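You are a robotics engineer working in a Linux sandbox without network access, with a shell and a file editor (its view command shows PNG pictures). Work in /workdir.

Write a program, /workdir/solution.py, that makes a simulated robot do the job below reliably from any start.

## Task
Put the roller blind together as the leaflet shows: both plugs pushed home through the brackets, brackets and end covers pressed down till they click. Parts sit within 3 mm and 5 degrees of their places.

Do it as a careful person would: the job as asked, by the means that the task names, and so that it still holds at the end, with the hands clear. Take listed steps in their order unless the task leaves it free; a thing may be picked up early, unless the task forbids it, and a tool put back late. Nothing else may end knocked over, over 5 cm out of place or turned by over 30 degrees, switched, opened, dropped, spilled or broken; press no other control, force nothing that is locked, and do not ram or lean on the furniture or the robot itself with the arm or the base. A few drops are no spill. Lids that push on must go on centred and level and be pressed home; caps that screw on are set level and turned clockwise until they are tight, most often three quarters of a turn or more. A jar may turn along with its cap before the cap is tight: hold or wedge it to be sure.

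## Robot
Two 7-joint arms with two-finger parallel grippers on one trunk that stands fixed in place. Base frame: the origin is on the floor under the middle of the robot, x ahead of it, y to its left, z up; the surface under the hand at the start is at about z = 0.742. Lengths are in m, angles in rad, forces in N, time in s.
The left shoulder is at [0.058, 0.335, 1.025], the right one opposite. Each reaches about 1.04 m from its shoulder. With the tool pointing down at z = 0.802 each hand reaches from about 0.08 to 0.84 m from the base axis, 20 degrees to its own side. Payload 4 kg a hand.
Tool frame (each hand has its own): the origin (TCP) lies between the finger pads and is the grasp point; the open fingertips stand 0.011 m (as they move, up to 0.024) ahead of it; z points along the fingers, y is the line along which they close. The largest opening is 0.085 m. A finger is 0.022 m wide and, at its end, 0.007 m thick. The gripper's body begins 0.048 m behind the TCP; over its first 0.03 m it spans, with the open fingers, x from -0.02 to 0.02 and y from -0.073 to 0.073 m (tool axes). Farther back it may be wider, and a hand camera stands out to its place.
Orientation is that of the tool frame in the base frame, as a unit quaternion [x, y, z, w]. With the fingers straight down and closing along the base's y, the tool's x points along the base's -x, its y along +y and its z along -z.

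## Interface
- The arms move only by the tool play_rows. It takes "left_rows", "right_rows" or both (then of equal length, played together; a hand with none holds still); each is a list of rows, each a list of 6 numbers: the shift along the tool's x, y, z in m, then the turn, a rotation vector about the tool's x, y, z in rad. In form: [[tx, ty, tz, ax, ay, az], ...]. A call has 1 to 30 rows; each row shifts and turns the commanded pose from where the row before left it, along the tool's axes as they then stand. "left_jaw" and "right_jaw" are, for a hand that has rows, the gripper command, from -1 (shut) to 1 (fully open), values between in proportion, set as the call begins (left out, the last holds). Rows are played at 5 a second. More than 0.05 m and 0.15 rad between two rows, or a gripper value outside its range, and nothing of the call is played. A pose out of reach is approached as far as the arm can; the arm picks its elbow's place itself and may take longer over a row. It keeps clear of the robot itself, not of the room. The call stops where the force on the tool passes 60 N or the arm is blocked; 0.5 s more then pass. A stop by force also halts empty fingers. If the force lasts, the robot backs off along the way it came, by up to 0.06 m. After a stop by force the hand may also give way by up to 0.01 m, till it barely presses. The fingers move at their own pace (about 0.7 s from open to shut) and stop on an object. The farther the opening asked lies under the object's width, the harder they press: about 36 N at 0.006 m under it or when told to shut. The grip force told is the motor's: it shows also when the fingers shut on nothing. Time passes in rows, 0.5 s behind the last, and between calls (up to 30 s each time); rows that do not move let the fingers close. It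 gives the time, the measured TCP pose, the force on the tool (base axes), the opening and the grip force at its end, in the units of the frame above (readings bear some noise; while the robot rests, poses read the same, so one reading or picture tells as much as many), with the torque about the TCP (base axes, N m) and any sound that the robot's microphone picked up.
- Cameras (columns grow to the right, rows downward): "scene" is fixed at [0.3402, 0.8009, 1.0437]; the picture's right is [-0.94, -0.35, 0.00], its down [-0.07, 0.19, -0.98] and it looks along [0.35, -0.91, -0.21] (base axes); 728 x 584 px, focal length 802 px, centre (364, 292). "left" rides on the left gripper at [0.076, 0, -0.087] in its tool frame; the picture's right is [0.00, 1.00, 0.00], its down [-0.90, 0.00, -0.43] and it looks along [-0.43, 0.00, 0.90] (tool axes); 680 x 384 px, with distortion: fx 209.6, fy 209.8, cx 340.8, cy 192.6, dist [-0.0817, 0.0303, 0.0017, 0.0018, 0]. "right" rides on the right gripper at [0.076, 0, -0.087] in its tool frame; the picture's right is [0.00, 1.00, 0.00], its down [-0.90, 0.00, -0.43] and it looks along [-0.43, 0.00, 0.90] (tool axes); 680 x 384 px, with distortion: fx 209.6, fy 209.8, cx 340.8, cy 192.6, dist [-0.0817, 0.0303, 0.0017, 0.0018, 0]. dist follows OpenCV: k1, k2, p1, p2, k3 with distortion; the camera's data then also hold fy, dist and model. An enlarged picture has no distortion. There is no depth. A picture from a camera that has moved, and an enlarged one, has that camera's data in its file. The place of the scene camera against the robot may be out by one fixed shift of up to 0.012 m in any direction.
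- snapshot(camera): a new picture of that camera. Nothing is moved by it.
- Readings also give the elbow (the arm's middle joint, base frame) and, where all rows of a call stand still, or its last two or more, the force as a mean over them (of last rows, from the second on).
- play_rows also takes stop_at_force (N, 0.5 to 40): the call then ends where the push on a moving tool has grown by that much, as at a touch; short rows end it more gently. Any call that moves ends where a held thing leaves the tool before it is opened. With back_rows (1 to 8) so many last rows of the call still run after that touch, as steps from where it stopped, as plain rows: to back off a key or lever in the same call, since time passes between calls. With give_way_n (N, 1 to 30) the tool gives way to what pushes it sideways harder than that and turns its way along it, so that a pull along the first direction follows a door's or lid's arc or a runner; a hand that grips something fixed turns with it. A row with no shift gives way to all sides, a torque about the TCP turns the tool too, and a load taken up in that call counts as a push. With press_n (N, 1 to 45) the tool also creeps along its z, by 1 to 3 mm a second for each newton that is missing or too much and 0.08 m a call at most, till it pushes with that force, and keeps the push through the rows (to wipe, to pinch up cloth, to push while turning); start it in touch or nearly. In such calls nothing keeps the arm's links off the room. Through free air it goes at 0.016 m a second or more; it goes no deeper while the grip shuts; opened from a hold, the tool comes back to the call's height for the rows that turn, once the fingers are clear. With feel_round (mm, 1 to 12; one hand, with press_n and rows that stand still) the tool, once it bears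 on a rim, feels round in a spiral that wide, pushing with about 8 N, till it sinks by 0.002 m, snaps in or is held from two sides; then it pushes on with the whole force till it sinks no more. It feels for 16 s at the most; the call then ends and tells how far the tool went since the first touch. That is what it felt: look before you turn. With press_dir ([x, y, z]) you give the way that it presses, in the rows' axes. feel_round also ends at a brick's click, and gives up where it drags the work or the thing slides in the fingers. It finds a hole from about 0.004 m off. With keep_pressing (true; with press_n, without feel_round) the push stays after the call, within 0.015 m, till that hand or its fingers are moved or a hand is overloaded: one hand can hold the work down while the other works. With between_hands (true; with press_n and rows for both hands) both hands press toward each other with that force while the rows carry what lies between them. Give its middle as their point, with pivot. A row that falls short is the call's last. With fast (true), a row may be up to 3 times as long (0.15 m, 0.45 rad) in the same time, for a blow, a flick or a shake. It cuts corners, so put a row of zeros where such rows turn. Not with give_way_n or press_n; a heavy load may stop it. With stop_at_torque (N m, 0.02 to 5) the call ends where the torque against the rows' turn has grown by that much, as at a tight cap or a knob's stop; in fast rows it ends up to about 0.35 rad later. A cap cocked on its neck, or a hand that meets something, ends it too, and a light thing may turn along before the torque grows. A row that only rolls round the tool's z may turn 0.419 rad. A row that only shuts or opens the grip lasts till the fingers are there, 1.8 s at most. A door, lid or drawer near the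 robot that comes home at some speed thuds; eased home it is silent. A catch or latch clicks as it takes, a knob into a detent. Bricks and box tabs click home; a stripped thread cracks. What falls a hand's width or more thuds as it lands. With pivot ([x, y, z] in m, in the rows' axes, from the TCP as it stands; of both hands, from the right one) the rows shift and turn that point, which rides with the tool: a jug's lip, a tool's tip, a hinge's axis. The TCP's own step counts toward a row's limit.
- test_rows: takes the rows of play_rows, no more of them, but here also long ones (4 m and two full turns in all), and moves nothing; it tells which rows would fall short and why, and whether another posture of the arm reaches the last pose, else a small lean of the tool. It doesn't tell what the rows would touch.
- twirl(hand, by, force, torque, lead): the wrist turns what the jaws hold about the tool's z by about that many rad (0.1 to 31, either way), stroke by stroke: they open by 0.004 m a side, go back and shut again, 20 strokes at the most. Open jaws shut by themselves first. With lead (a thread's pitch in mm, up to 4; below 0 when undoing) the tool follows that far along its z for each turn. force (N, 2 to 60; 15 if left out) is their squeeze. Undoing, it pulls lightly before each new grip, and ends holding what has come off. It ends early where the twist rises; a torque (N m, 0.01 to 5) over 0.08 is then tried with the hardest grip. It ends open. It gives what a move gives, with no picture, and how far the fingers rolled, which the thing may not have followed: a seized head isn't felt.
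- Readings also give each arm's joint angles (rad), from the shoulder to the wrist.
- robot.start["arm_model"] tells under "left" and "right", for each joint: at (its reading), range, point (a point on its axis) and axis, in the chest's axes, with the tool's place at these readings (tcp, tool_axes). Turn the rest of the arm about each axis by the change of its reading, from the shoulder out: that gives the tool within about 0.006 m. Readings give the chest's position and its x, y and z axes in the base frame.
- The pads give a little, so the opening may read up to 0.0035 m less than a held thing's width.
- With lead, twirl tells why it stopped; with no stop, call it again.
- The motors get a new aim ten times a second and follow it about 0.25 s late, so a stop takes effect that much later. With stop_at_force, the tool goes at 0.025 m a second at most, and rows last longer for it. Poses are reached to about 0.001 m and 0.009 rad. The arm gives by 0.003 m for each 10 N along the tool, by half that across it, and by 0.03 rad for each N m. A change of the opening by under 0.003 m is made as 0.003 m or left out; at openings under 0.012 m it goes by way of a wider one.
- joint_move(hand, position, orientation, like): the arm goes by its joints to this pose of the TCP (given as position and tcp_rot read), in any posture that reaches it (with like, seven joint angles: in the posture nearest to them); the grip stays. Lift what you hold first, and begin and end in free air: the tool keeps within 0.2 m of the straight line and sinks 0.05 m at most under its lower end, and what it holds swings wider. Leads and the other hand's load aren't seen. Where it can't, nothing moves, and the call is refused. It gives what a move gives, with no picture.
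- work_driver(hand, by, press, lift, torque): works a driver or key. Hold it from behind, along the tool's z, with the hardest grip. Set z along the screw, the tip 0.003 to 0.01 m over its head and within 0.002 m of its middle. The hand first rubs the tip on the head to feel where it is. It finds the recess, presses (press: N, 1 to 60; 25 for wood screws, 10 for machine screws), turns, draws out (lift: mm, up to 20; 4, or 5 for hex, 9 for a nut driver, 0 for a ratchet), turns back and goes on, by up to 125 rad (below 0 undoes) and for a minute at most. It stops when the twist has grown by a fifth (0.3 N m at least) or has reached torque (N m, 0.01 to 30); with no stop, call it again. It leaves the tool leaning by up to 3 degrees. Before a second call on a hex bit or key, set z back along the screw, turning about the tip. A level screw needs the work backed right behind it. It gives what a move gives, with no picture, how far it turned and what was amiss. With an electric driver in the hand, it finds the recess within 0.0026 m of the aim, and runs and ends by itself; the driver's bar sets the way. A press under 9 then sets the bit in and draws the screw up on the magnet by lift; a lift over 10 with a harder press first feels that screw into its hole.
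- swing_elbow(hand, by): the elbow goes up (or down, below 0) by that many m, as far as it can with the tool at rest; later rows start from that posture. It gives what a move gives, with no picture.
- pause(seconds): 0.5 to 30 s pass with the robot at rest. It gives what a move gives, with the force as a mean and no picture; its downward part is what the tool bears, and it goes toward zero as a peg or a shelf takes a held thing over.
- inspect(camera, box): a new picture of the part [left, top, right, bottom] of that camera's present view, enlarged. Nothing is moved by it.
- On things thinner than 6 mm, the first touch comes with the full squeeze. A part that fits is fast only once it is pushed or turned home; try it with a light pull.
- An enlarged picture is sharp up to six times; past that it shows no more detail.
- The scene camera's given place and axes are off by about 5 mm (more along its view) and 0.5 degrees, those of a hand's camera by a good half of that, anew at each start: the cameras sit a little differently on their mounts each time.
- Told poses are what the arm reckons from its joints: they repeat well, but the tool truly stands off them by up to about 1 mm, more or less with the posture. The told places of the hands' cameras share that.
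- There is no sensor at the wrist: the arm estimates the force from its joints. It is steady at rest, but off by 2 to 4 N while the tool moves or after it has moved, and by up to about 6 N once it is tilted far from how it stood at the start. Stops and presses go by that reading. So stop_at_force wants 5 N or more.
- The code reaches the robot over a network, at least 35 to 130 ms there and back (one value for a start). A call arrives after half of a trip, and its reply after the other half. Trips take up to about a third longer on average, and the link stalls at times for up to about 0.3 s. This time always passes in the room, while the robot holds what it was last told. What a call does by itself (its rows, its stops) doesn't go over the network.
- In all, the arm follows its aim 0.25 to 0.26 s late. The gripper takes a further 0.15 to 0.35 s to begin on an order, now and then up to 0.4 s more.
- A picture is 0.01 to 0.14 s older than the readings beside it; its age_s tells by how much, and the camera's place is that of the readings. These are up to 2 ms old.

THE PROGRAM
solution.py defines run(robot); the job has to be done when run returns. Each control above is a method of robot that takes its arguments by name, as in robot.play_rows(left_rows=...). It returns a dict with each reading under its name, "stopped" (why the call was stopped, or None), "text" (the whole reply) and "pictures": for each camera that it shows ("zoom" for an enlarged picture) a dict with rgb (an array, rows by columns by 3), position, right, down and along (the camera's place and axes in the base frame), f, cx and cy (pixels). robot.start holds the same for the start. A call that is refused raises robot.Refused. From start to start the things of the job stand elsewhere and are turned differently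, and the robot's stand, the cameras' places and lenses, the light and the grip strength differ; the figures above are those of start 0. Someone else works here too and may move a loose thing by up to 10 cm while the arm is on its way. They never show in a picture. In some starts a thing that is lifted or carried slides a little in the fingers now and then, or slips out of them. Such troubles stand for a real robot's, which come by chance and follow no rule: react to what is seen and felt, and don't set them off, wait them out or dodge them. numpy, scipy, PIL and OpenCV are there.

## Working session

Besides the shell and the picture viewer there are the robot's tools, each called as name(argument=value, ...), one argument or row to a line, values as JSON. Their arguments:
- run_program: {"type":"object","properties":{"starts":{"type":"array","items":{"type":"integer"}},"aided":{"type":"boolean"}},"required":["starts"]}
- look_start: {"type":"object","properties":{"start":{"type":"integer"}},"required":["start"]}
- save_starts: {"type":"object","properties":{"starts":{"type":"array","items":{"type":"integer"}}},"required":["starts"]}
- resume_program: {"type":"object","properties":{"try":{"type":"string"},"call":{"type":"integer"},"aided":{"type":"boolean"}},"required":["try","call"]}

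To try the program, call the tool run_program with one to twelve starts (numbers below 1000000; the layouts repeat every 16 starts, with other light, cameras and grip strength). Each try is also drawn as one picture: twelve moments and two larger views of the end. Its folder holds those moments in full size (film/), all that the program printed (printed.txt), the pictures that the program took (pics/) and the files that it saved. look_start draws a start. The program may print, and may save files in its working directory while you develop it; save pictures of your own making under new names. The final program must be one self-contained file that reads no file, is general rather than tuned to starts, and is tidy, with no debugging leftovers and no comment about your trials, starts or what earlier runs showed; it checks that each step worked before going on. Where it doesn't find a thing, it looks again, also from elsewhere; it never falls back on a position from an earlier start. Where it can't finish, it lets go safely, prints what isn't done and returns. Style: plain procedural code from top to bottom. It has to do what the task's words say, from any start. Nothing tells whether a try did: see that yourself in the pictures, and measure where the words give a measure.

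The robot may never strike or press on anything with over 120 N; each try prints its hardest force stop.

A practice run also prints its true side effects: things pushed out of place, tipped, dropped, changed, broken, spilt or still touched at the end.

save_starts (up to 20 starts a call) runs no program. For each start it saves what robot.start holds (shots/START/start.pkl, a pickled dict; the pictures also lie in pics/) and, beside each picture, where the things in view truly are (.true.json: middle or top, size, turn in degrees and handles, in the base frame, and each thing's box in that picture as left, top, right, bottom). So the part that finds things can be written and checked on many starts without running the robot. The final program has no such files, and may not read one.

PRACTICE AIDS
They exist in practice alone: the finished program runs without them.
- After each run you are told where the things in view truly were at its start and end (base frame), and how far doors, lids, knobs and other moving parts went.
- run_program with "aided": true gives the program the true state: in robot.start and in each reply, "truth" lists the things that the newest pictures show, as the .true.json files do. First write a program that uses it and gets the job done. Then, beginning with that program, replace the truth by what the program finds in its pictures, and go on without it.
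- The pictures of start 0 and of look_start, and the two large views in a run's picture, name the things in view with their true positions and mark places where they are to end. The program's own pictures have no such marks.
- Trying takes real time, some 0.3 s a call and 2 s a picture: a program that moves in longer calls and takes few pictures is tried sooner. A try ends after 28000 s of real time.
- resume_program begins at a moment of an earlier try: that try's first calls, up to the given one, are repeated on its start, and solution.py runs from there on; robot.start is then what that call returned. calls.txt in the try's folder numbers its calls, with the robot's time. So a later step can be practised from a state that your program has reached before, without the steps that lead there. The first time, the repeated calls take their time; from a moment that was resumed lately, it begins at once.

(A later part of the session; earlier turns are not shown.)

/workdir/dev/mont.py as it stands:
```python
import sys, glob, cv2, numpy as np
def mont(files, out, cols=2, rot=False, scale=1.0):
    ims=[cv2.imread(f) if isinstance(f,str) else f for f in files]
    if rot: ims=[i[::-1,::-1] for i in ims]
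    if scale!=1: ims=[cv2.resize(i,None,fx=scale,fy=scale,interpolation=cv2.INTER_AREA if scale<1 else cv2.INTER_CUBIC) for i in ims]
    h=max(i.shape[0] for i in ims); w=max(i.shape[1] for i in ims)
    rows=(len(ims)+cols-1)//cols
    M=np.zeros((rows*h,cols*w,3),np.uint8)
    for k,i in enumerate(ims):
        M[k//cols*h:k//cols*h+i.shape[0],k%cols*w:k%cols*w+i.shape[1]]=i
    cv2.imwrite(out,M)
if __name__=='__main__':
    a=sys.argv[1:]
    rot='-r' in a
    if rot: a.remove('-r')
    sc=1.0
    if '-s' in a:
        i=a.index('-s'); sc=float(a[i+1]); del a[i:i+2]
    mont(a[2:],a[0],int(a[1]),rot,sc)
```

run_program(
  starts=[0],
)

```text
start 0: the program ran to its end; ended at 48 s after 34 calls; force stops 0; side effects: none; picture: runs/004_start0/film.png
truly, at the start (base frame, m): blind rail middle [0.646, 0.036, 0.751], turned -90.0 degrees; blind roller middle [0.504, 0.071, 0.77], turned -98.0 degrees; spring plug middle [0.691, 0.341, 0.759], turned -157.0 degrees; idle plug middle [0.654, -0.238, 0.759], turned -104.0 degrees; blind bracket middle [0.746, 0.218, 0.773], turned -84.0 degrees; blind bracket middle [0.751, 0.168, 0.773], turned -84.0 degrees; end cover middle [0.737, 0.049, 0.755], turned 159.0 degrees; end cover middle [0.731, -0.165, 0.755], turned 45.0 degrees; plug rest middle [0.529, -0.2, 0.75], turned -93.0 degrees; plug rest middle [0.561, 0.321, 0.75], turned 87.0 degrees; roller rest middle [0.504, 0.071, 0.748], turned -98.0 degrees; backup power module middle [0.505, -0.351, 0.761], turned -93.0 degrees; data module middle [0.595, -0.356, 0.761], turned -93.0 degrees; switch module middle [0.684, -0.362, 0.761], turned -93.0 degrees; bracket rest middle [0.748, 0.193, 0.748], turned -84.0 degrees; network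 module middle [0.5, -0.431, 0.761], turned -93.0 degrees
truly, at the end (base frame, m): blind rail middle [0.646, 0.036, 0.751], turned -90.0 degrees; blind roller middle [0.504, 0.071, 0.77], turned -98.0 degrees; spring plug middle [0.691, 0.341, 0.759], turned -157.0 degrees; idle plug middle [0.654, -0.238, 0.759], turned -104.0 degrees; blind bracket middle [0.746, 0.218, 0.773], turned -84.0 degrees; blind bracket middle [0.751, 0.168, 0.773], turned -84.0 degrees; end cover middle [0.737, 0.049, 0.755], turned 159.0 degrees; end cover middle [0.731, -0.165, 0.755], turned 45.0 degrees; plug rest middle [0.561, 0.321, 0.75], turned 87.0 degrees; bracket rest middle [0.748, 0.193, 0.748], turned -84.0 degrees; roller rest middle [0.504, 0.071, 0.748], turned -98.0 degrees; backup power module middle [0.505, -0.351, 0.761], turned -93.0 degrees; network module middle [0.5, -0.431, 0.761], turned -93.0 degrees; data module middle [0.595, -0.356, 0.761], turned -93.0 degrees; power module middle [0.59, -0.436, 0.761], turned -93.0 degrees; plug rest middle [0.529, -0.2, 0.75], turned -93.0 degrees
 [0.6, -0.1, 1.2] t 15.4 []
zoom right [ 0.654 -0.238  0.759] [265, 74, 414, 158] 4.36 times; it has an f, cx and cy of it
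right move [ 0.7134 -0.14    0.8462] err mm [ 0.2 -0.9  0.2] deg [0.   0.28 0.  ] None [-0.7, -1.0, 0.6] t 17.4 []
zoom right [ 0.646 -0.14   0.76 ] [267, 75, 416, 159] 4.36 times; it has an f, cx and cy of it
right move [ 0.5474 -0.09    0.8562] err mm [ 0.2  2.4 -0.9] deg [-0.23 -0.17  0.01] None [-1.1, -2.2, 0.4] t 19.9 []
zoom right [ 0.48 -0.09  0.77] [263, 74, 413, 158] 4.36 times; it has an f, cx and cy of it
right move [ 0.4707 -0.1425  0.9027] err mm [ 5.4  1.9 -2.5] deg [-1.83  2.64 -5.05] None [1.6, 0.6, -0.1] t 24.1 []
zoom right [ 0.48 -0.09  0.77] [284, 87, 406, 156] 5.36 times; it has an f, cx and cy of it
right move [ 0.45 -0.35  1.  ] err mm [0.4 0.4 1.6] deg [-0.34  0.    0.23] None [-0.4, -1.4, -0.3] t 27.2 []
left move [0.8044 0.049  0.8412] err mm [-81.8  67.2  35.8] deg [-0.12 -1.32 -0.11] None [0.7, 1.4, 0.6] t 30.9 []
zoom left [0.737 0.049 0.755] [216, 156, 344, 228] 5.15 times; it has an f, cx and cy of it
left move [0.7112 0.0584 0.8777] err mm [-0.3  0.1 -0. ] deg [0.09 0.13 0.07] None [1.5, -0.8, -0.4] t 33.6 []
zoom left [0.737 0.049 0.755] [262, 73, 418, 161] 4.16 times; it has an f, cx and cy of it
left move [0.8154 0.193  0.8692] err mm [-26.2 -33.1   2.7] deg [ -2.3  -11.4   -4.95] None [-0.4, -0.7, 0.8] t 36.1 []
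zoom left [0.748 0.193 0.773] [282, 67, 477, 178] 3.28 times; it has an f, cx and cy of it
left move [0.7207 0.1901 0.8957] err mm [-0.1 -1.2  0.1] deg [0.1  0.11 0.13] None [1.1, 0.1, 0.1] t 38.7 []
zoom left [0.748 0.193 0.773] [252, 66, 430, 167] 3.61 times; it has an f, cx and cy of it
left move [0.7386 0.2188 0.8957] err mm [-5.7 -9.2 -0.6] deg [ 0.33  0.16 25.76] None [0.3, 0.6, 2.0] t 41.4 []
zoom left [0.748 0.193 0.773] [247, 62, 430, 165] 3.53 times; it has an f, cx and cy of it
left move [0.7584 0.341  0.8452] err mm [-0.9 -4.7  1.1] deg [-0.74 -1.2  -1.11] None [0.4, -1.4, -0.4] t 44.0 []
zoom left [0.691 0.341 0.759] [259, 66, 433, 164] 3.73 times; it has an f, cx and cy of it
left move [0.7134 0.21   0.8462] err mm [-0.2  0.3  0.4] deg [ 0.23 -0.29 -0.01] None [0.1, 2.6, -0.1] t 45.4 []
zoom left [0.646 0.21  0.76 ] [265, 74, 414, 158] 4.36 times; it has an f, cx and cy of it
left move [0.5354 0.2828 0.9027] err mm [ 91.8 -37.  -29.1] deg [21.56 18.84 46.39] None [0.5, 0.5, 0.3] t 48.1 []
zoom left [0.528 0.23  0.77 ] [181, 30, 341, 120] 3.85 times; it has an f, cx and cy of it
```

```bash
cd /workdir; cat runs/004_start0/printed.txt | head -14; F=(runs/004_start0/pics/*zoom.png); python3 dev/mont.py -r dev/m.png 2 ${F[@]:0:8};  python3 dev/mont.py -r dev/m2.png 2 ${F[@]:8:8}
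```

```text
left move [0.45 0.35 1.  ] err mm [-0.3  0.2  0.6] deg [ 0.   -0.11 -0.11] None [-0.4, -0.6, 0.7] t 1.2 []
right move [ 0.7984 -0.165   0.8412] err mm [-64.7   8.8  36.4] deg [ 0.01 -1.43  0.11] None [-0.2, -0.8, 1.1] t 3.8 []
zoom right [ 0.731 -0.165  0.755] [267, 140, 397, 214] 5.13 times; it has an f, cx and cy of it
right move [ 0.7253 -0.165   0.8806] err mm [-0.2  0.9  0.2] deg [ 0.09  0.12 -0.33] None [0.9, -0.9, 0.0] t 6.0 []
zoom right [ 0.731 -0.165  0.755] [261, 73, 417, 161] 4.16 times; it has an f, cx and cy of it
right move [ 0.7282 -0.1699  0.8806] err mm [0.5 0.  0.7] deg [ -0.15  -0.09 -13.12] None [0.3, -0.3, 0.3] t 8.9 []
zoom right [ 0.731 -0.165  0.755] [264, 71, 421, 160] 4.11 times; it has an f, cx and cy of it
right move [ 0.7282 -0.1601  0.8806] err mm [-1.   0.8 -0.2] deg [-0.   -0.15 -0.04] None [-0.6, -2.1, -0.3] t 12.7 []
zoom right [ 0.731 -0.165  0.755] [263, 74, 418, 161] 4.21 times; it has an f, cx and cy of it
right move [ 0.7214 -0.238   0.8452] err mm [-0.   0.3 -0.3] deg [ 0.23 -0.17  0.1 ] None [0.6, -0.1, 1.2] t 15.4 []
zoom right [ 0.654 -0.238  0.759] [265, 74, 414, 158] 4.36 times; it has an f, cx and cy of it
right move [ 0.7134 -0.14    0.8462] err mm [ 0.2 -0.9  0.2] deg [0.   0.28 0.  ] None [-0.7, -1.0, 0.6] t 17.4 []
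zoom right [ 0.646 -0.14   0.76 ] [267, 75, 416, 159] 4.36 times; it has an f, cx and cy of it
right move [ 0.5474 -0.09    0.8562] err mm [ 0.2  2.4 -0.9] deg [-0.23 -0.17  0.01] None [-1.1, -2.2, 0.4] t 19.9 []
```

View /workdir/dev/m.png

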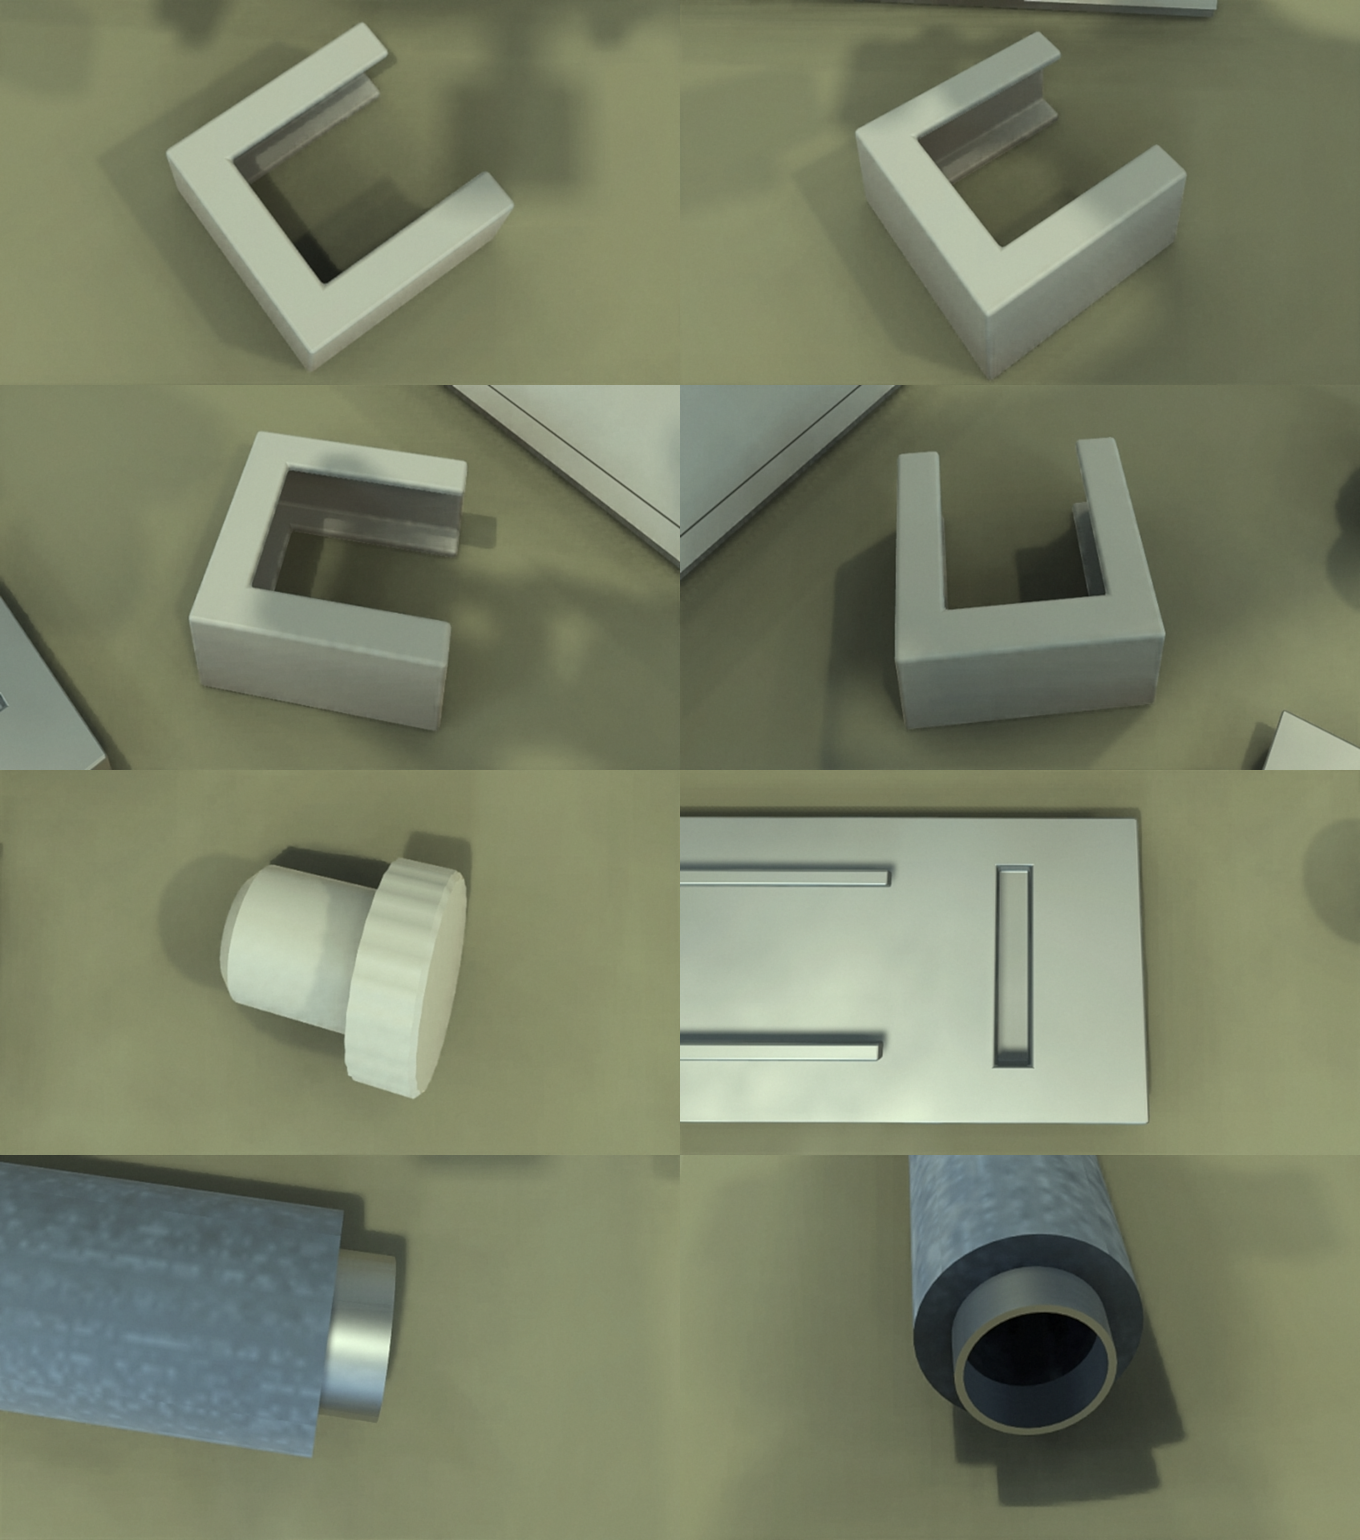

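View /workdir/dev/m2.png

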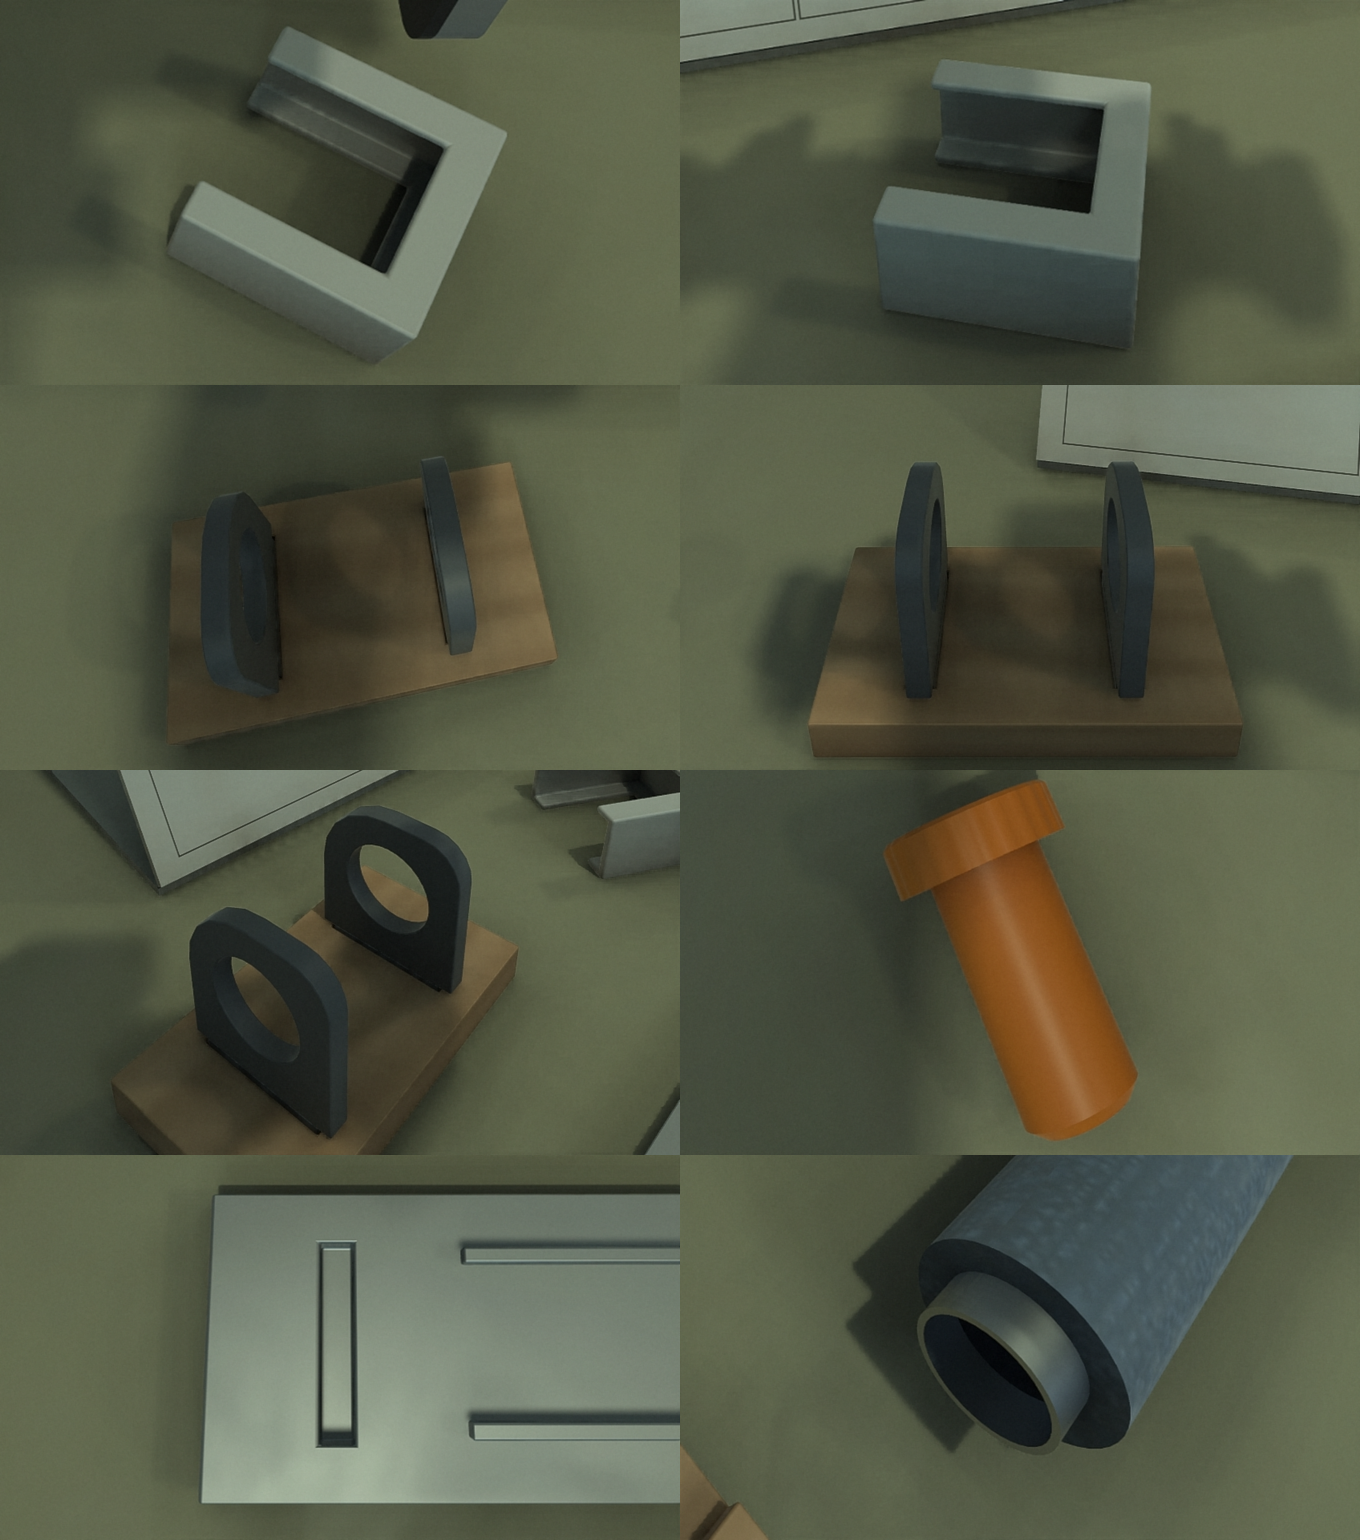

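```bash
cd /workdir; python3 - <<'E'
import pickle, numpy as np, cv2
from scipy.spatial.transform import Rotation as Rot
ims=[]
for s in range(16):
    d=pickle.load(open(f'shots/{s}/start.pkl','rb'))
    for h in ['left','right']:
        p=np.array(d[h+'_position']); R=Rot.from_quat(d[h+'_tcp_rot']).as_matrix(); c=d['pictures'][h]
        print(s,h,p, np.round(R.T@(c['position']-p),4), np.round(R.T@c['along'],4), c['f'],c['fy'],c['cx'],c['cy'],c['dist'][:2],c['rgb'].shape, d[h+'_joint angles'], d[h+'_finger_gap'])
    print('    chest', d['chest position'], d['arm_model']['left']['point'][0])
    ims.append(d['pictures']['left']['rgb'][...,::-1])
import sys; sys.path.insert(0,'dev')
from mont import mont
mont(ims[:8],'dev/m.png',2)
E
```

```text
0 left [0.4742 0.2657 1.0124] [ 0.075  -0.     -0.0869] [-0.4301 -0.0016  0.9028] 209.6 209.8 340.8 192.6 [-0.0817  0.0303] (384, 680, 3) [-0.302, 0.363, -0.635, 1.6, 0.225, 1.25, 2.77] 0.0853
0 right [ 0.5288 -0.1249  0.9993] [ 0.0765 -0.0004 -0.087 ] [-4.302e-01 -7.000e-04  9.028e-01] 209.6 209.8 340.8 192.6 [-0.0817  0.0303] (384, 680, 3) [0.075, 0.59, -0.599, 1.299, 0.328, 1.349, 2.477] 0.0853
    chest [-0.0001, -0.0001, 1.0249] [0.06, 0.33, -0.1284]
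1 left [0.4453 0.3122 1.0415] [ 0.0753 -0.0003 -0.0869] [-4.295e-01 -8.000e-04  9.031e-01] 209.6 209.8 340.8 192.6 [-0.0817  0.0303] (384, 680, 3) [-0.857, 0.632, -1.529, 1.623, 0.634, 1.503, 2.429] 0.0851
1 right [ 0.4555 -0.0618  0.9869] [ 0.0765 -0.0003 -0.0866] [-4.300e-01 -9.000e-04  9.028e-01] 209.6 209.8 340.8 192.6 [-0.0817  0.0303] (384, 680, 3) [0.353, 0.48, -0.375, 1.461, 0.18, 1.234, 2.393] 0.0851
    chest [-0.0002, -0.0, 1.0249] [0.06, 0.33, -0.1284]
2 left [0.538  0.5259 0.9874] [ 0.0752  0.     -0.0867] [-4.300e-01 -1.000e-04  9.028e-01] 209.6 209.8 340.8 192.6 [-0.0817  0.0303] (384, 680, 3) [0.037, 0.607, 0.761, 1.344, -0.415, 1.351, -2.417] 0.0853
2 right [ 0.4544 -0.0729  1.0725] [ 0.0764 -0.0002 -0.0871] [-0.4286 -0.0019  0.9034] 209.6 209.8 340.8 192.6 [-0.0817  0.0303] (384, 680, 3) [0.386, 0.403, -0.3, 1.285, 0.117, 1.468, 2.468] 0.0853
    chest [-0.0, 0.0002, 1.0248] [0.06, 0.33, -0.1284]
3 left [0.5145 0.4111 0.9885] [ 0.0755  0.0002 -0.0867] [-0.4305 -0.0015  0.9026] 209.6 209.8 340.8 192.6 [-0.0817  0.0303] (384, 680, 3) [0.264, 0.456, 0.67, 1.545, -0.293, 1.244, -2.69] 0.0853
3 right [0.3765 0.0072 1.0144] [ 0.0764 -0.0006 -0.0869] [-0.4298 -0.0013  0.903 ] 209.6 209.8 340.8 192.6 [-0.0817  0.0303] (384, 680, 3) [0.806, 0.393, -0.012, 1.468, 0.007, 1.281, 2.321] 0.0853
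    chest [-0.0, -0.0, 1.0249] [0.06, 0.33, -0.1284]
4 left [0.5198 0.367  1.0372] [ 0.075   0.0001 -0.0864] [-4.302e-01 -5.000e-04  9.027e-01] 209.6 209.8 340.8 192.6 [-0.0817  0.0303] (384, 680, 3) [0.557, 0.506, 1.044, 1.442, -0.436, 1.44, -2.656] 0.0851
4 right [ 0.375  -0.029   1.0771] [ 0.0767 -0.0002 -0.0868] [-0.4297 -0.001   0.9029] 209.6 209.8 340.8 192.6 [-0.0817  0.0303] (384, 680, 3) [0.737, 0.3, -0.033, 1.4, 0.01, 1.442, 2.374] 0.0851
    chest [0.0001, 0.0001, 1.0248] [0.06, 0.33, -0.1284]
5 left [0.5399 0.4146 1.0058] [ 0.0753  0.     -0.0868] [-4.309e-01 -6.000e-04  9.023e-01] 209.6 209.8 340.8 192.6 [-0.0817  0.0303] (384, 680, 3) [0.389, 0.576, 0.967, 1.421, -0.473, 1.389, -2.555] 0.0852
5 right [ 0.4539 -0.0739  1.0646] [ 0.0766 -0.0003 -0.0866] [-4.308e-01 -4.000e-04  9.025e-01] 209.6 209.8 340.8 192.6 [-0.0817  0.0303] (384, 680, 3) [0.372, 0.407, -0.316, 1.306, 0.124, 1.447, 2.461] 0.0852
    chest [0.0001, -0.0, 1.0247] [0.06, 0.33, -0.1284]
6 left [0.4873 0.2406 1.0719] [ 0.0752  0.0001 -0.0866] [-0.4295  0.0025  0.9031] 209.6 209.8 340.8 192.6 [-0.0817  0.0303] (384, 680, 3) [-0.468, 0.513, -1.121, 1.388, 0.457, 1.52, 2.519] 0.0853
6 right [ 0.5258 -0.1368  1.0161] [ 0.0766 -0.0005 -0.0868] [-0.43    0.0018  0.9028] 209.6 209.8 340.8 192.6 [-0.0817  0.0303] (384, 680, 3) [-0.003, 0.586, -0.707, 1.29, 0.374, 1.398, 2.459] 0.0853
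    chest [-0.0001, 0.0001, 1.0246] [0.06, 0.33, -0.1284]
7 left [0.4533 0.2996 1.0586] [ 0.0749 -0.     -0.087 ] [-0.4296  0.0017  0.903 ] 209.6 209.8 340.8 192.6 [-0.0817  0.0303] (384, 680, 3) [2.285, -0.778, 1.374, 1.607, 0.766, 1.682, 2.26] 0.0851
7 right [ 0.3732 -0.0508  1.0823] [ 0.0766 -0.0007 -0.0867] [-0.4308  0.0021  0.9025] 209.6 209.8 340.8 192.6 [-0.0817  0.0303] (384, 680, 3) [0.634, 0.264, -0.124, 1.436, 0.033, 1.443, 2.384] 0.0851
    chest [-0.0001, 0.0, 1.0249] [0.06, 0.33, -0.1284]
8 left [0.4019 0.4819 1.0901] [ 0.0749  0.     -0.0865] [-0.4307  0.      0.9025] 209.6 209.8 340.8 192.6 [-0.0817  0.0303] (384, 680, 3) [0.106, 0.155, 0.634, 1.573, -0.094, 1.442, -2.609] 0.0852
8 right [0.3732 0.0476 0.99  ] [ 0.0765 -0.0005 -0.0865] [-4.309e-01  4.000e-04  9.024e-01] 209.6 209.8 340.8 192.6 [-0.0817  0.0303] (384, 680, 3) [0.815, 0.478, -0.094, 1.415, 0.047, 1.248, 2.227] 0.0852
    chest [0.0, 0.0001, 1.025] [0.06, 0.33, -0.1284]
9 left [0.4849 0.2451 1.0273] [ 0.0761 -0.0002 -0.086 ] [-0.4306  0.0024  0.9025] 209.6 209.8 340.8 192.6 [-0.0817  0.0303] (384, 680, 3) [-0.188, 0.37, -0.546, 1.524, 0.195, 1.304, 2.761] 0.0851
9 right [ 0.4483 -0.1035  1.0737] [ 0.0767 -0.0007 -0.0865] [-0.43    0.0029  0.9029] 209.6 209.8 340.8 192.6 [-0.0817  0.0303] (384, 680, 3) [0.176, 0.382, -0.532, 1.349, 0.192, 1.463, 2.443] 0.0851
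    chest [-0.0, 0.0002, 1.0247] [0.06, 0.33, -0.1284]
10 left [0.4048 0.4773 1.0842] [ 0.0752  0.0001 -0.0866] [-0.4293 -0.001   0.9031] 209.6 209.8 340.8 192.6 [-0.0817  0.0303] (384, 680, 3) [0.04, 0.157, 0.538, 1.581, -0.082, 1.426, -2.642] 0.0853
10 right [0.3764 0.0035 0.9852] [ 0.0765 -0.0003 -0.0865] [-4.303e-01 -4.000e-04  9.027e-01] 209.6 209.8 340.8 192.6 [-0.0817  0.0303] (384, 680, 3) [0.815, 0.408, 0.009, 1.541, -0.003, 1.192, 2.335] 0.0853
    chest [0.0001, -0.0, 1.0248] [0.06, 0.33, -0.1284]
11 left [0.518  0.5095 1.0066] [ 0.0753  0.0001 -0.0868] [-4.308e-01  2.000e-04  9.024e-01] 209.6 209.8 340.8 192.6 [-0.0817  0.0303] (384, 680, 3) [0.094, 0.538, 0.787, 1.398, -0.38, 1.361, -2.443] 0.0851
11 right [ 0.3761 -0.0018  1.0022] [ 0.0764 -0.0006 -0.087 ] [-0.4301  0.0013  0.9028] 209.6 209.8 340.8 192.6 [-0.0817  0.0303] (384, 680, 3) [0.801, 0.386, 0.0, 1.518, 0.0, 1.237, 2.342] 0.0851
    chest [-0.0, -0.0001, 1.0248] [0.06, 0.33, -0.1284]
12 left [0.4199 0.3446 1.0785] [ 0.0752 -0.0004 -0.0867] [-0.4302 -0.0012  0.9028] 209.6 209.8 340.8 192.6 [-0.0817  0.0303] (384, 680, 3) [2.025, -0.62, 1.382, 1.653, 0.607, 1.613, 2.489] 0.0853
12 right [ 0.3747 -0.0323  1.0303] [ 0.0765  0.     -0.0867] [-0.4298 -0.0013  0.9029] 209.6 209.8 340.8 192.6 [-0.0817  0.0303] (384, 680, 3) [0.681, 0.321, -0.103, 1.525, 0.033, 1.299, 2.354] 0.0853
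    chest [0.0001, -0.0001, 1.025] [0.06, 0.33, -0.1284]
13 left [0.5625 0.3896 1.0362] [ 0.0754 -0.0003 -0.0868] [-0.4291  0.001   0.9032] 209.6 209.8 340.8 192.6 [-0.0817  0.0303] (384, 680, 3) [0.4, 0.597, 0.96, 1.274, -0.48, 1.504, -2.639] 0.0851
13 right [ 0.529  -0.1265  0.9979] [ 0.0765 -0.0002 -0.0867] [-4.296e-01 -4.000e-04  9.030e-01] 209.6 209.8 340.8 192.6 [-0.0817  0.0303] (384, 680, 3) [0.07, 0.59, -0.599, 1.306, 0.326, 1.342, 2.478] 0.0851
    chest [0.0002, 0.0001, 1.0248] [0.06, 0.33, -0.1284]
14 left [0.5108 0.5524 1.0256] [ 0.075   0.     -0.0867] [-4.314e-01 -3.000e-04  9.022e-01] 209.6 209.8 340.8 192.6 [-0.0817  0.0303] (384, 680, 3) [-0.014, 0.55, 0.78, 1.311, -0.38, 1.431, -2.37] 0.0853
14 right [ 0.3729 -0.0424  1.0522] [ 0.0765 -0.0008 -0.0868] [-4.312e-01  6.000e-04  9.022e-01] 209.6 209.8 340.8 192.6 [-0.0817  0.0303] (384, 680, 3) [0.668, 0.29, -0.098, 1.496, 0.028, 1.36, 2.374] 0.0853
    chest [-0.0001, -0.0, 1.0248] [0.06, 0.33, -0.1284]
15 left [0.4846 0.5755 1.0154] [ 0.0754 -0.0001 -0.0869] [-4.298e-01 -1.000e-04  9.030e-01] 209.6 209.8 340.8 192.6 [-0.0817  0.0303] (384, 680, 3) [-0.136, 0.499, 0.639, 1.379, -0.295, 1.36, -2.363] 0.0851
15 right [ 0.4595 -0.0264  0.972 ] [ 0.0763 -0.0002 -0.0868] [-0.4297 -0.0015  0.903 ] 209.6 209.8 340.8 192.6 [-0.0817  0.0303] (384, 680, 3) [0.478, 0.534, -0.276, 1.407, 0.148, 1.22, 2.372] 0.0851
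    chest [-0.0001, -0.0001, 1.0248] [0.06, 0.33, -0.1284]
```

View /workdir/dev/m.png

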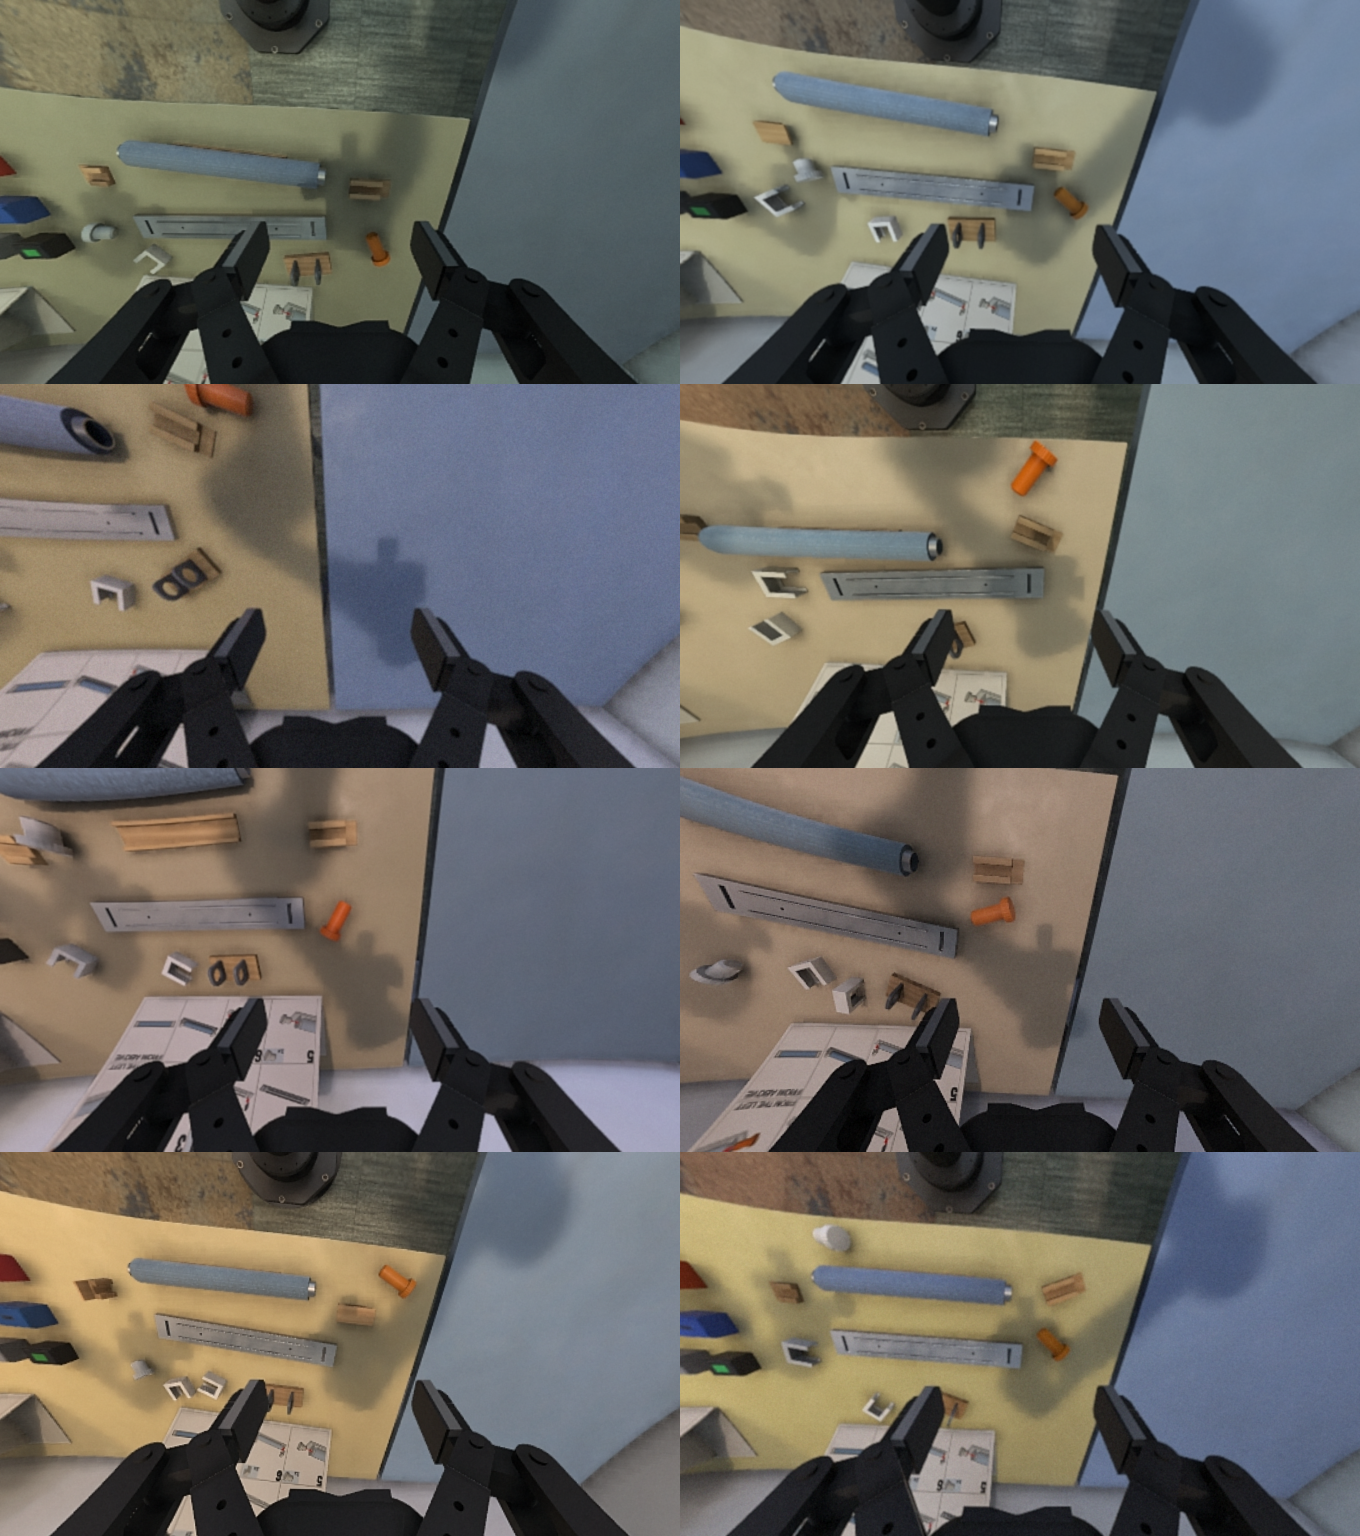

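```bash
cd /workdir; cat > dev/lib1.py <<'E'
import numpy as np, cv2, pickle
from scipy.spatial.transform import Rotation as Rot
from types import SimpleNamespace
st = SimpleNamespace(log=[])
DOWN = np.diag([-1.0, 1, -1])
def rot(v): return Rot.from_rotvec(v).as_matrix()
def rvec(R): return Rot.from_matrix(R).as_rotvec()
def pose(hand):
    r = st.last
    return np.array(r[hand + "_position"]), Rot.from_quat(r[hand + "_tcp_rot"]).as_matrix()
def call(fn, **kw):
    r = getattr(st.robot, fn)(**kw)
    if "left_position" in r: st.last = r
    return r
def axes(yaw, lean):
    return rot([lean[0], lean[1], 0]) @ rot([0, 0, yaw]) @ DOWN
def split(R):
    z = R[:, 2]
    ax = np.cross([0, 0, -1.0], z)
    s = np.linalg.norm(ax)
    lean = ax * (np.arctan2(s, -z[2]) / s if s > 1e-9 else 1)
    M = rot(-lean) @ R @ DOWN
    return np.arctan2(M[1, 0], M[0, 0]), lean[:2]
def wrap(a): return (a + np.pi) % (2 * np.pi) - np.pi
def yaw_now(hand):
    p, R = pose(hand)
    yaw, _ = split(R)
    d = p - 0.31 * R[:, 2] - st.last[hand + '_elbow']
    j7 = st.last[hand + '_joint angles'][6]
    guess = np.arctan2(d[1], d[0]) + np.pi + (j7 if hand == 'right' else -j7)
    return guess + wrap(yaw - guess)
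def path_rows(hand, p1, yaw1, lean1, step=0.04, turn=0.13):
    p0, R0 = pose(hand)
    yaw0, lean0 = yaw_now(hand), split(R0)[1]
    n = max(1, int(np.ceil(max(np.linalg.norm(p1 - p0) / step, np.hypot(yaw1 - yaw0, np.linalg.norm(lean1 - lean0)) / turn))))
    rows = []; R = R0
    for i in range(1, n + 1):
        t = i / n
        Rn = axes(yaw0 + t * (yaw1 - yaw0), lean0 + t * (lean1 - lean0))
        rows.append([float(v) for v in np.r_[R.T @ (p1 - p0) / n, rvec(R.T @ Rn)]])
        R = Rn
    return rows
def move(hand, p, yaw, lean, jaw=None, step=0.04, settle=1, **kw):
    p = np.array(p, float); lean = np.array(lean, float)
    rows = path_rows(hand, p, yaw, lean, step) + [[0.0] * 6] * settle
    for i in range(0, len(rows), 30):
        a = {hand + "_rows": rows[i:i + 30]}
        if jaw is not None: a[hand + "_jaw"] = jaw
        r = call("play_rows", **a, **kw)
        if r["stopped"]: break
    p1, R1 = pose(hand)
    print(hand, np.round(p, 3), 'yaw %.0f' % np.degrees(yaw), 'err', np.round((p1 - p) * 1e3, 1), np.round(np.degrees(rvec(R1 @ axes(yaw, lean).T)), 2), r['stopped'], r[hand+'_joint angles'], 't', r['time'])
    return r
CAM = np.array([0.076, 0, -0.087])
CAMAX = np.array([[0, 1.0, 0], [-0.9026, 0, -0.4305], [-0.4305, 0, 0.9026]])
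def zoom_at(hand, P, half, tag=''):
    pic = st.robot.start['pictures'][hand]
    p, R = pose(hand)
    q = CAMAX @ (R.T @ (np.array(P) - p) - CAM)
    x, y = q[0] / q[2], q[1] / q[2]
    r2 = x * x + y * y
    k = 1 + pic['dist'][0] * r2 + pic['dist'][1] * r2 * r2
    u, v = pic['f'] * x * k + pic['cx'], pic['f'] * y * k + pic['cy']
    w = pic['f'] * half / q[2]; h = w * 384 / 680
    box = [int(max(0, u - w)), int(max(0, v - h)), int(min(680, u + w)), int(min(384, v + h))]
    z = st.robot.inspect(camera=hand, box=box)['pictures']['zoom']
    st.log.append(dict(tag=tag, hand=hand, pic=z, p=p, R=R, q=st.last[hand + '_joint angles']))
    A = np.array([z['right'], z['down'], z['along']])
    print('   cam in tool', np.round((R.T @ (z['position'] - p)) * 1e3, 2), np.round(np.degrees(rvec(R.T @ A.T @ CAMAX)), 2))
    return z
def view(hand, P, dist, yaw, lean, half, off=0.25, tag=''):
    yaw = np.radians(yaw); lean = np.radians(lean)
    R = axes(yaw, lean)
    d = R @ (CAMAX[2] * np.cos(off) - CAMAX[1] * np.sin(off))
    p = np.array(P) - d * dist - R @ CAM
    if p[2] < P[2] + 0.045: print('too low', p); return
    move(hand, p, yaw, lean, settle=3)
    return zoom_at(hand, P, half, tag)
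E
cat > dev/e1.py <<'E'
def run(robot):
    st.robot = robot; st.last = robot.start
    r = robot.test_rows(left_rows=[[-0.2, 0, 0.1, 0, 0, 0], [-0.3, 0, 0, 0, 0, 0], [0.3, 0, 0, 0, 0, 0], [0, 0, 0, 0, 0, 1.0], [0, 0, 0, 0, 0, -2.0]])
    print({k: v for k, v in r.items() if k != 'truth'})
    r = robot.test_rows(left_rows=[[-0.1, 0, 0.1, 0, 0, 0]])
    print({k: v for k, v in r.items() if k != 'truth'})
    r = robot.test_rows(left_rows=[[0, -0.35, 0, 0, 0, 0]])
    print({k: v for k, v in r.items() if k != 'truth'})
    move('right', [0.42, -0.3, 1.0], np.pi, [0, -0.15])
    move('left', [0.42, 0.3, 1.0], np.pi, [0, -0.15])
    move('right', [0.45, -0.45, 1.0], np.pi, [0, -0.15])
    P = [0.646, 0.205, 0.756]
    for yaw, lean in ((180, (0, -10)), (90, (0, 0)), (270, (0, 0)), (180, (0, -40)), (120, (30, -10)), (240, (-30, -10)), (30, (0, -10)), (180, (0, 5))):
        view('left', P, 0.17, yaw, lean, 0.055, tag='railL')
    P = [0.748, 0.193, 0.773]
    for yaw, lean in ((186, (0, -40)), (130, (-30, -25)), (96, (-30, -20)), (240, (-30, -25))):
        view('left', P, 0.19, yaw, lean, 0.07, tag='brackets')
    P = [0.691, 0.341, 0.759]
    for yaw, lean in ((203, (0, -12)), (113, (0, -12)), (180, (30, -30)), (180, (-30, -30))):
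        view('left', P, 0.17, yaw, lean, 0.07, tag='spring')
    P = [0.528, 0.235, 0.77]
    for yaw, lean in ((172, (0, -10)), (82, (-15, 0)), (172, (-40, -10))):
        view('left', P, 0.18, yaw, lean, 0.06, tag='rollerL')
    move('left', [0.45, 0.45, 1.0], np.pi, [0, -0.15])
    move('right', [0.5, -0.2, 0.95], np.pi, [0, -0.15])
    P = [0.646, -0.133, 0.756]
    for yaw, lean in ((180, (0, -10)), (90, (0, 0)), (270, (0, 0)), (180, (0, -40)), (120, (30, -10)), (240, (-30, -10))):
        view('right', P, 0.17, yaw, lean, 0.055, tag='railR')
    P = [0.731, -0.165, 0.755]
    for yaw, lean in ((180, (0, -25)), (225, (30, -35)), (135, (-30, -35)), (180, (0, -45))):
        view('right', P, 0.18, yaw, lean, 0.07, tag='cover')
    P = [0.654, -0.238, 0.759]
    for yaw, lean in ((166, (0, -12)), (256, (0, -12)), (180, (30, -30)), (180, (-30, -30))):
        view('right', P, 0.17, yaw, lean, 0.055, tag='idle')
    P = [0.48, -0.093, 0.77]
    for yaw, lean in ((172, (0, -10)), (262, (15, 0)), (172, (40, -10))):
        view('right', P, 0.18, yaw, lean, 0.06, tag='rollerR')
    pickle.dump(st.log, open('log.pkl', 'wb'))
E
cat dev/lib1.py dev/e1.py > solution.py
```

```text
(no output)
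```

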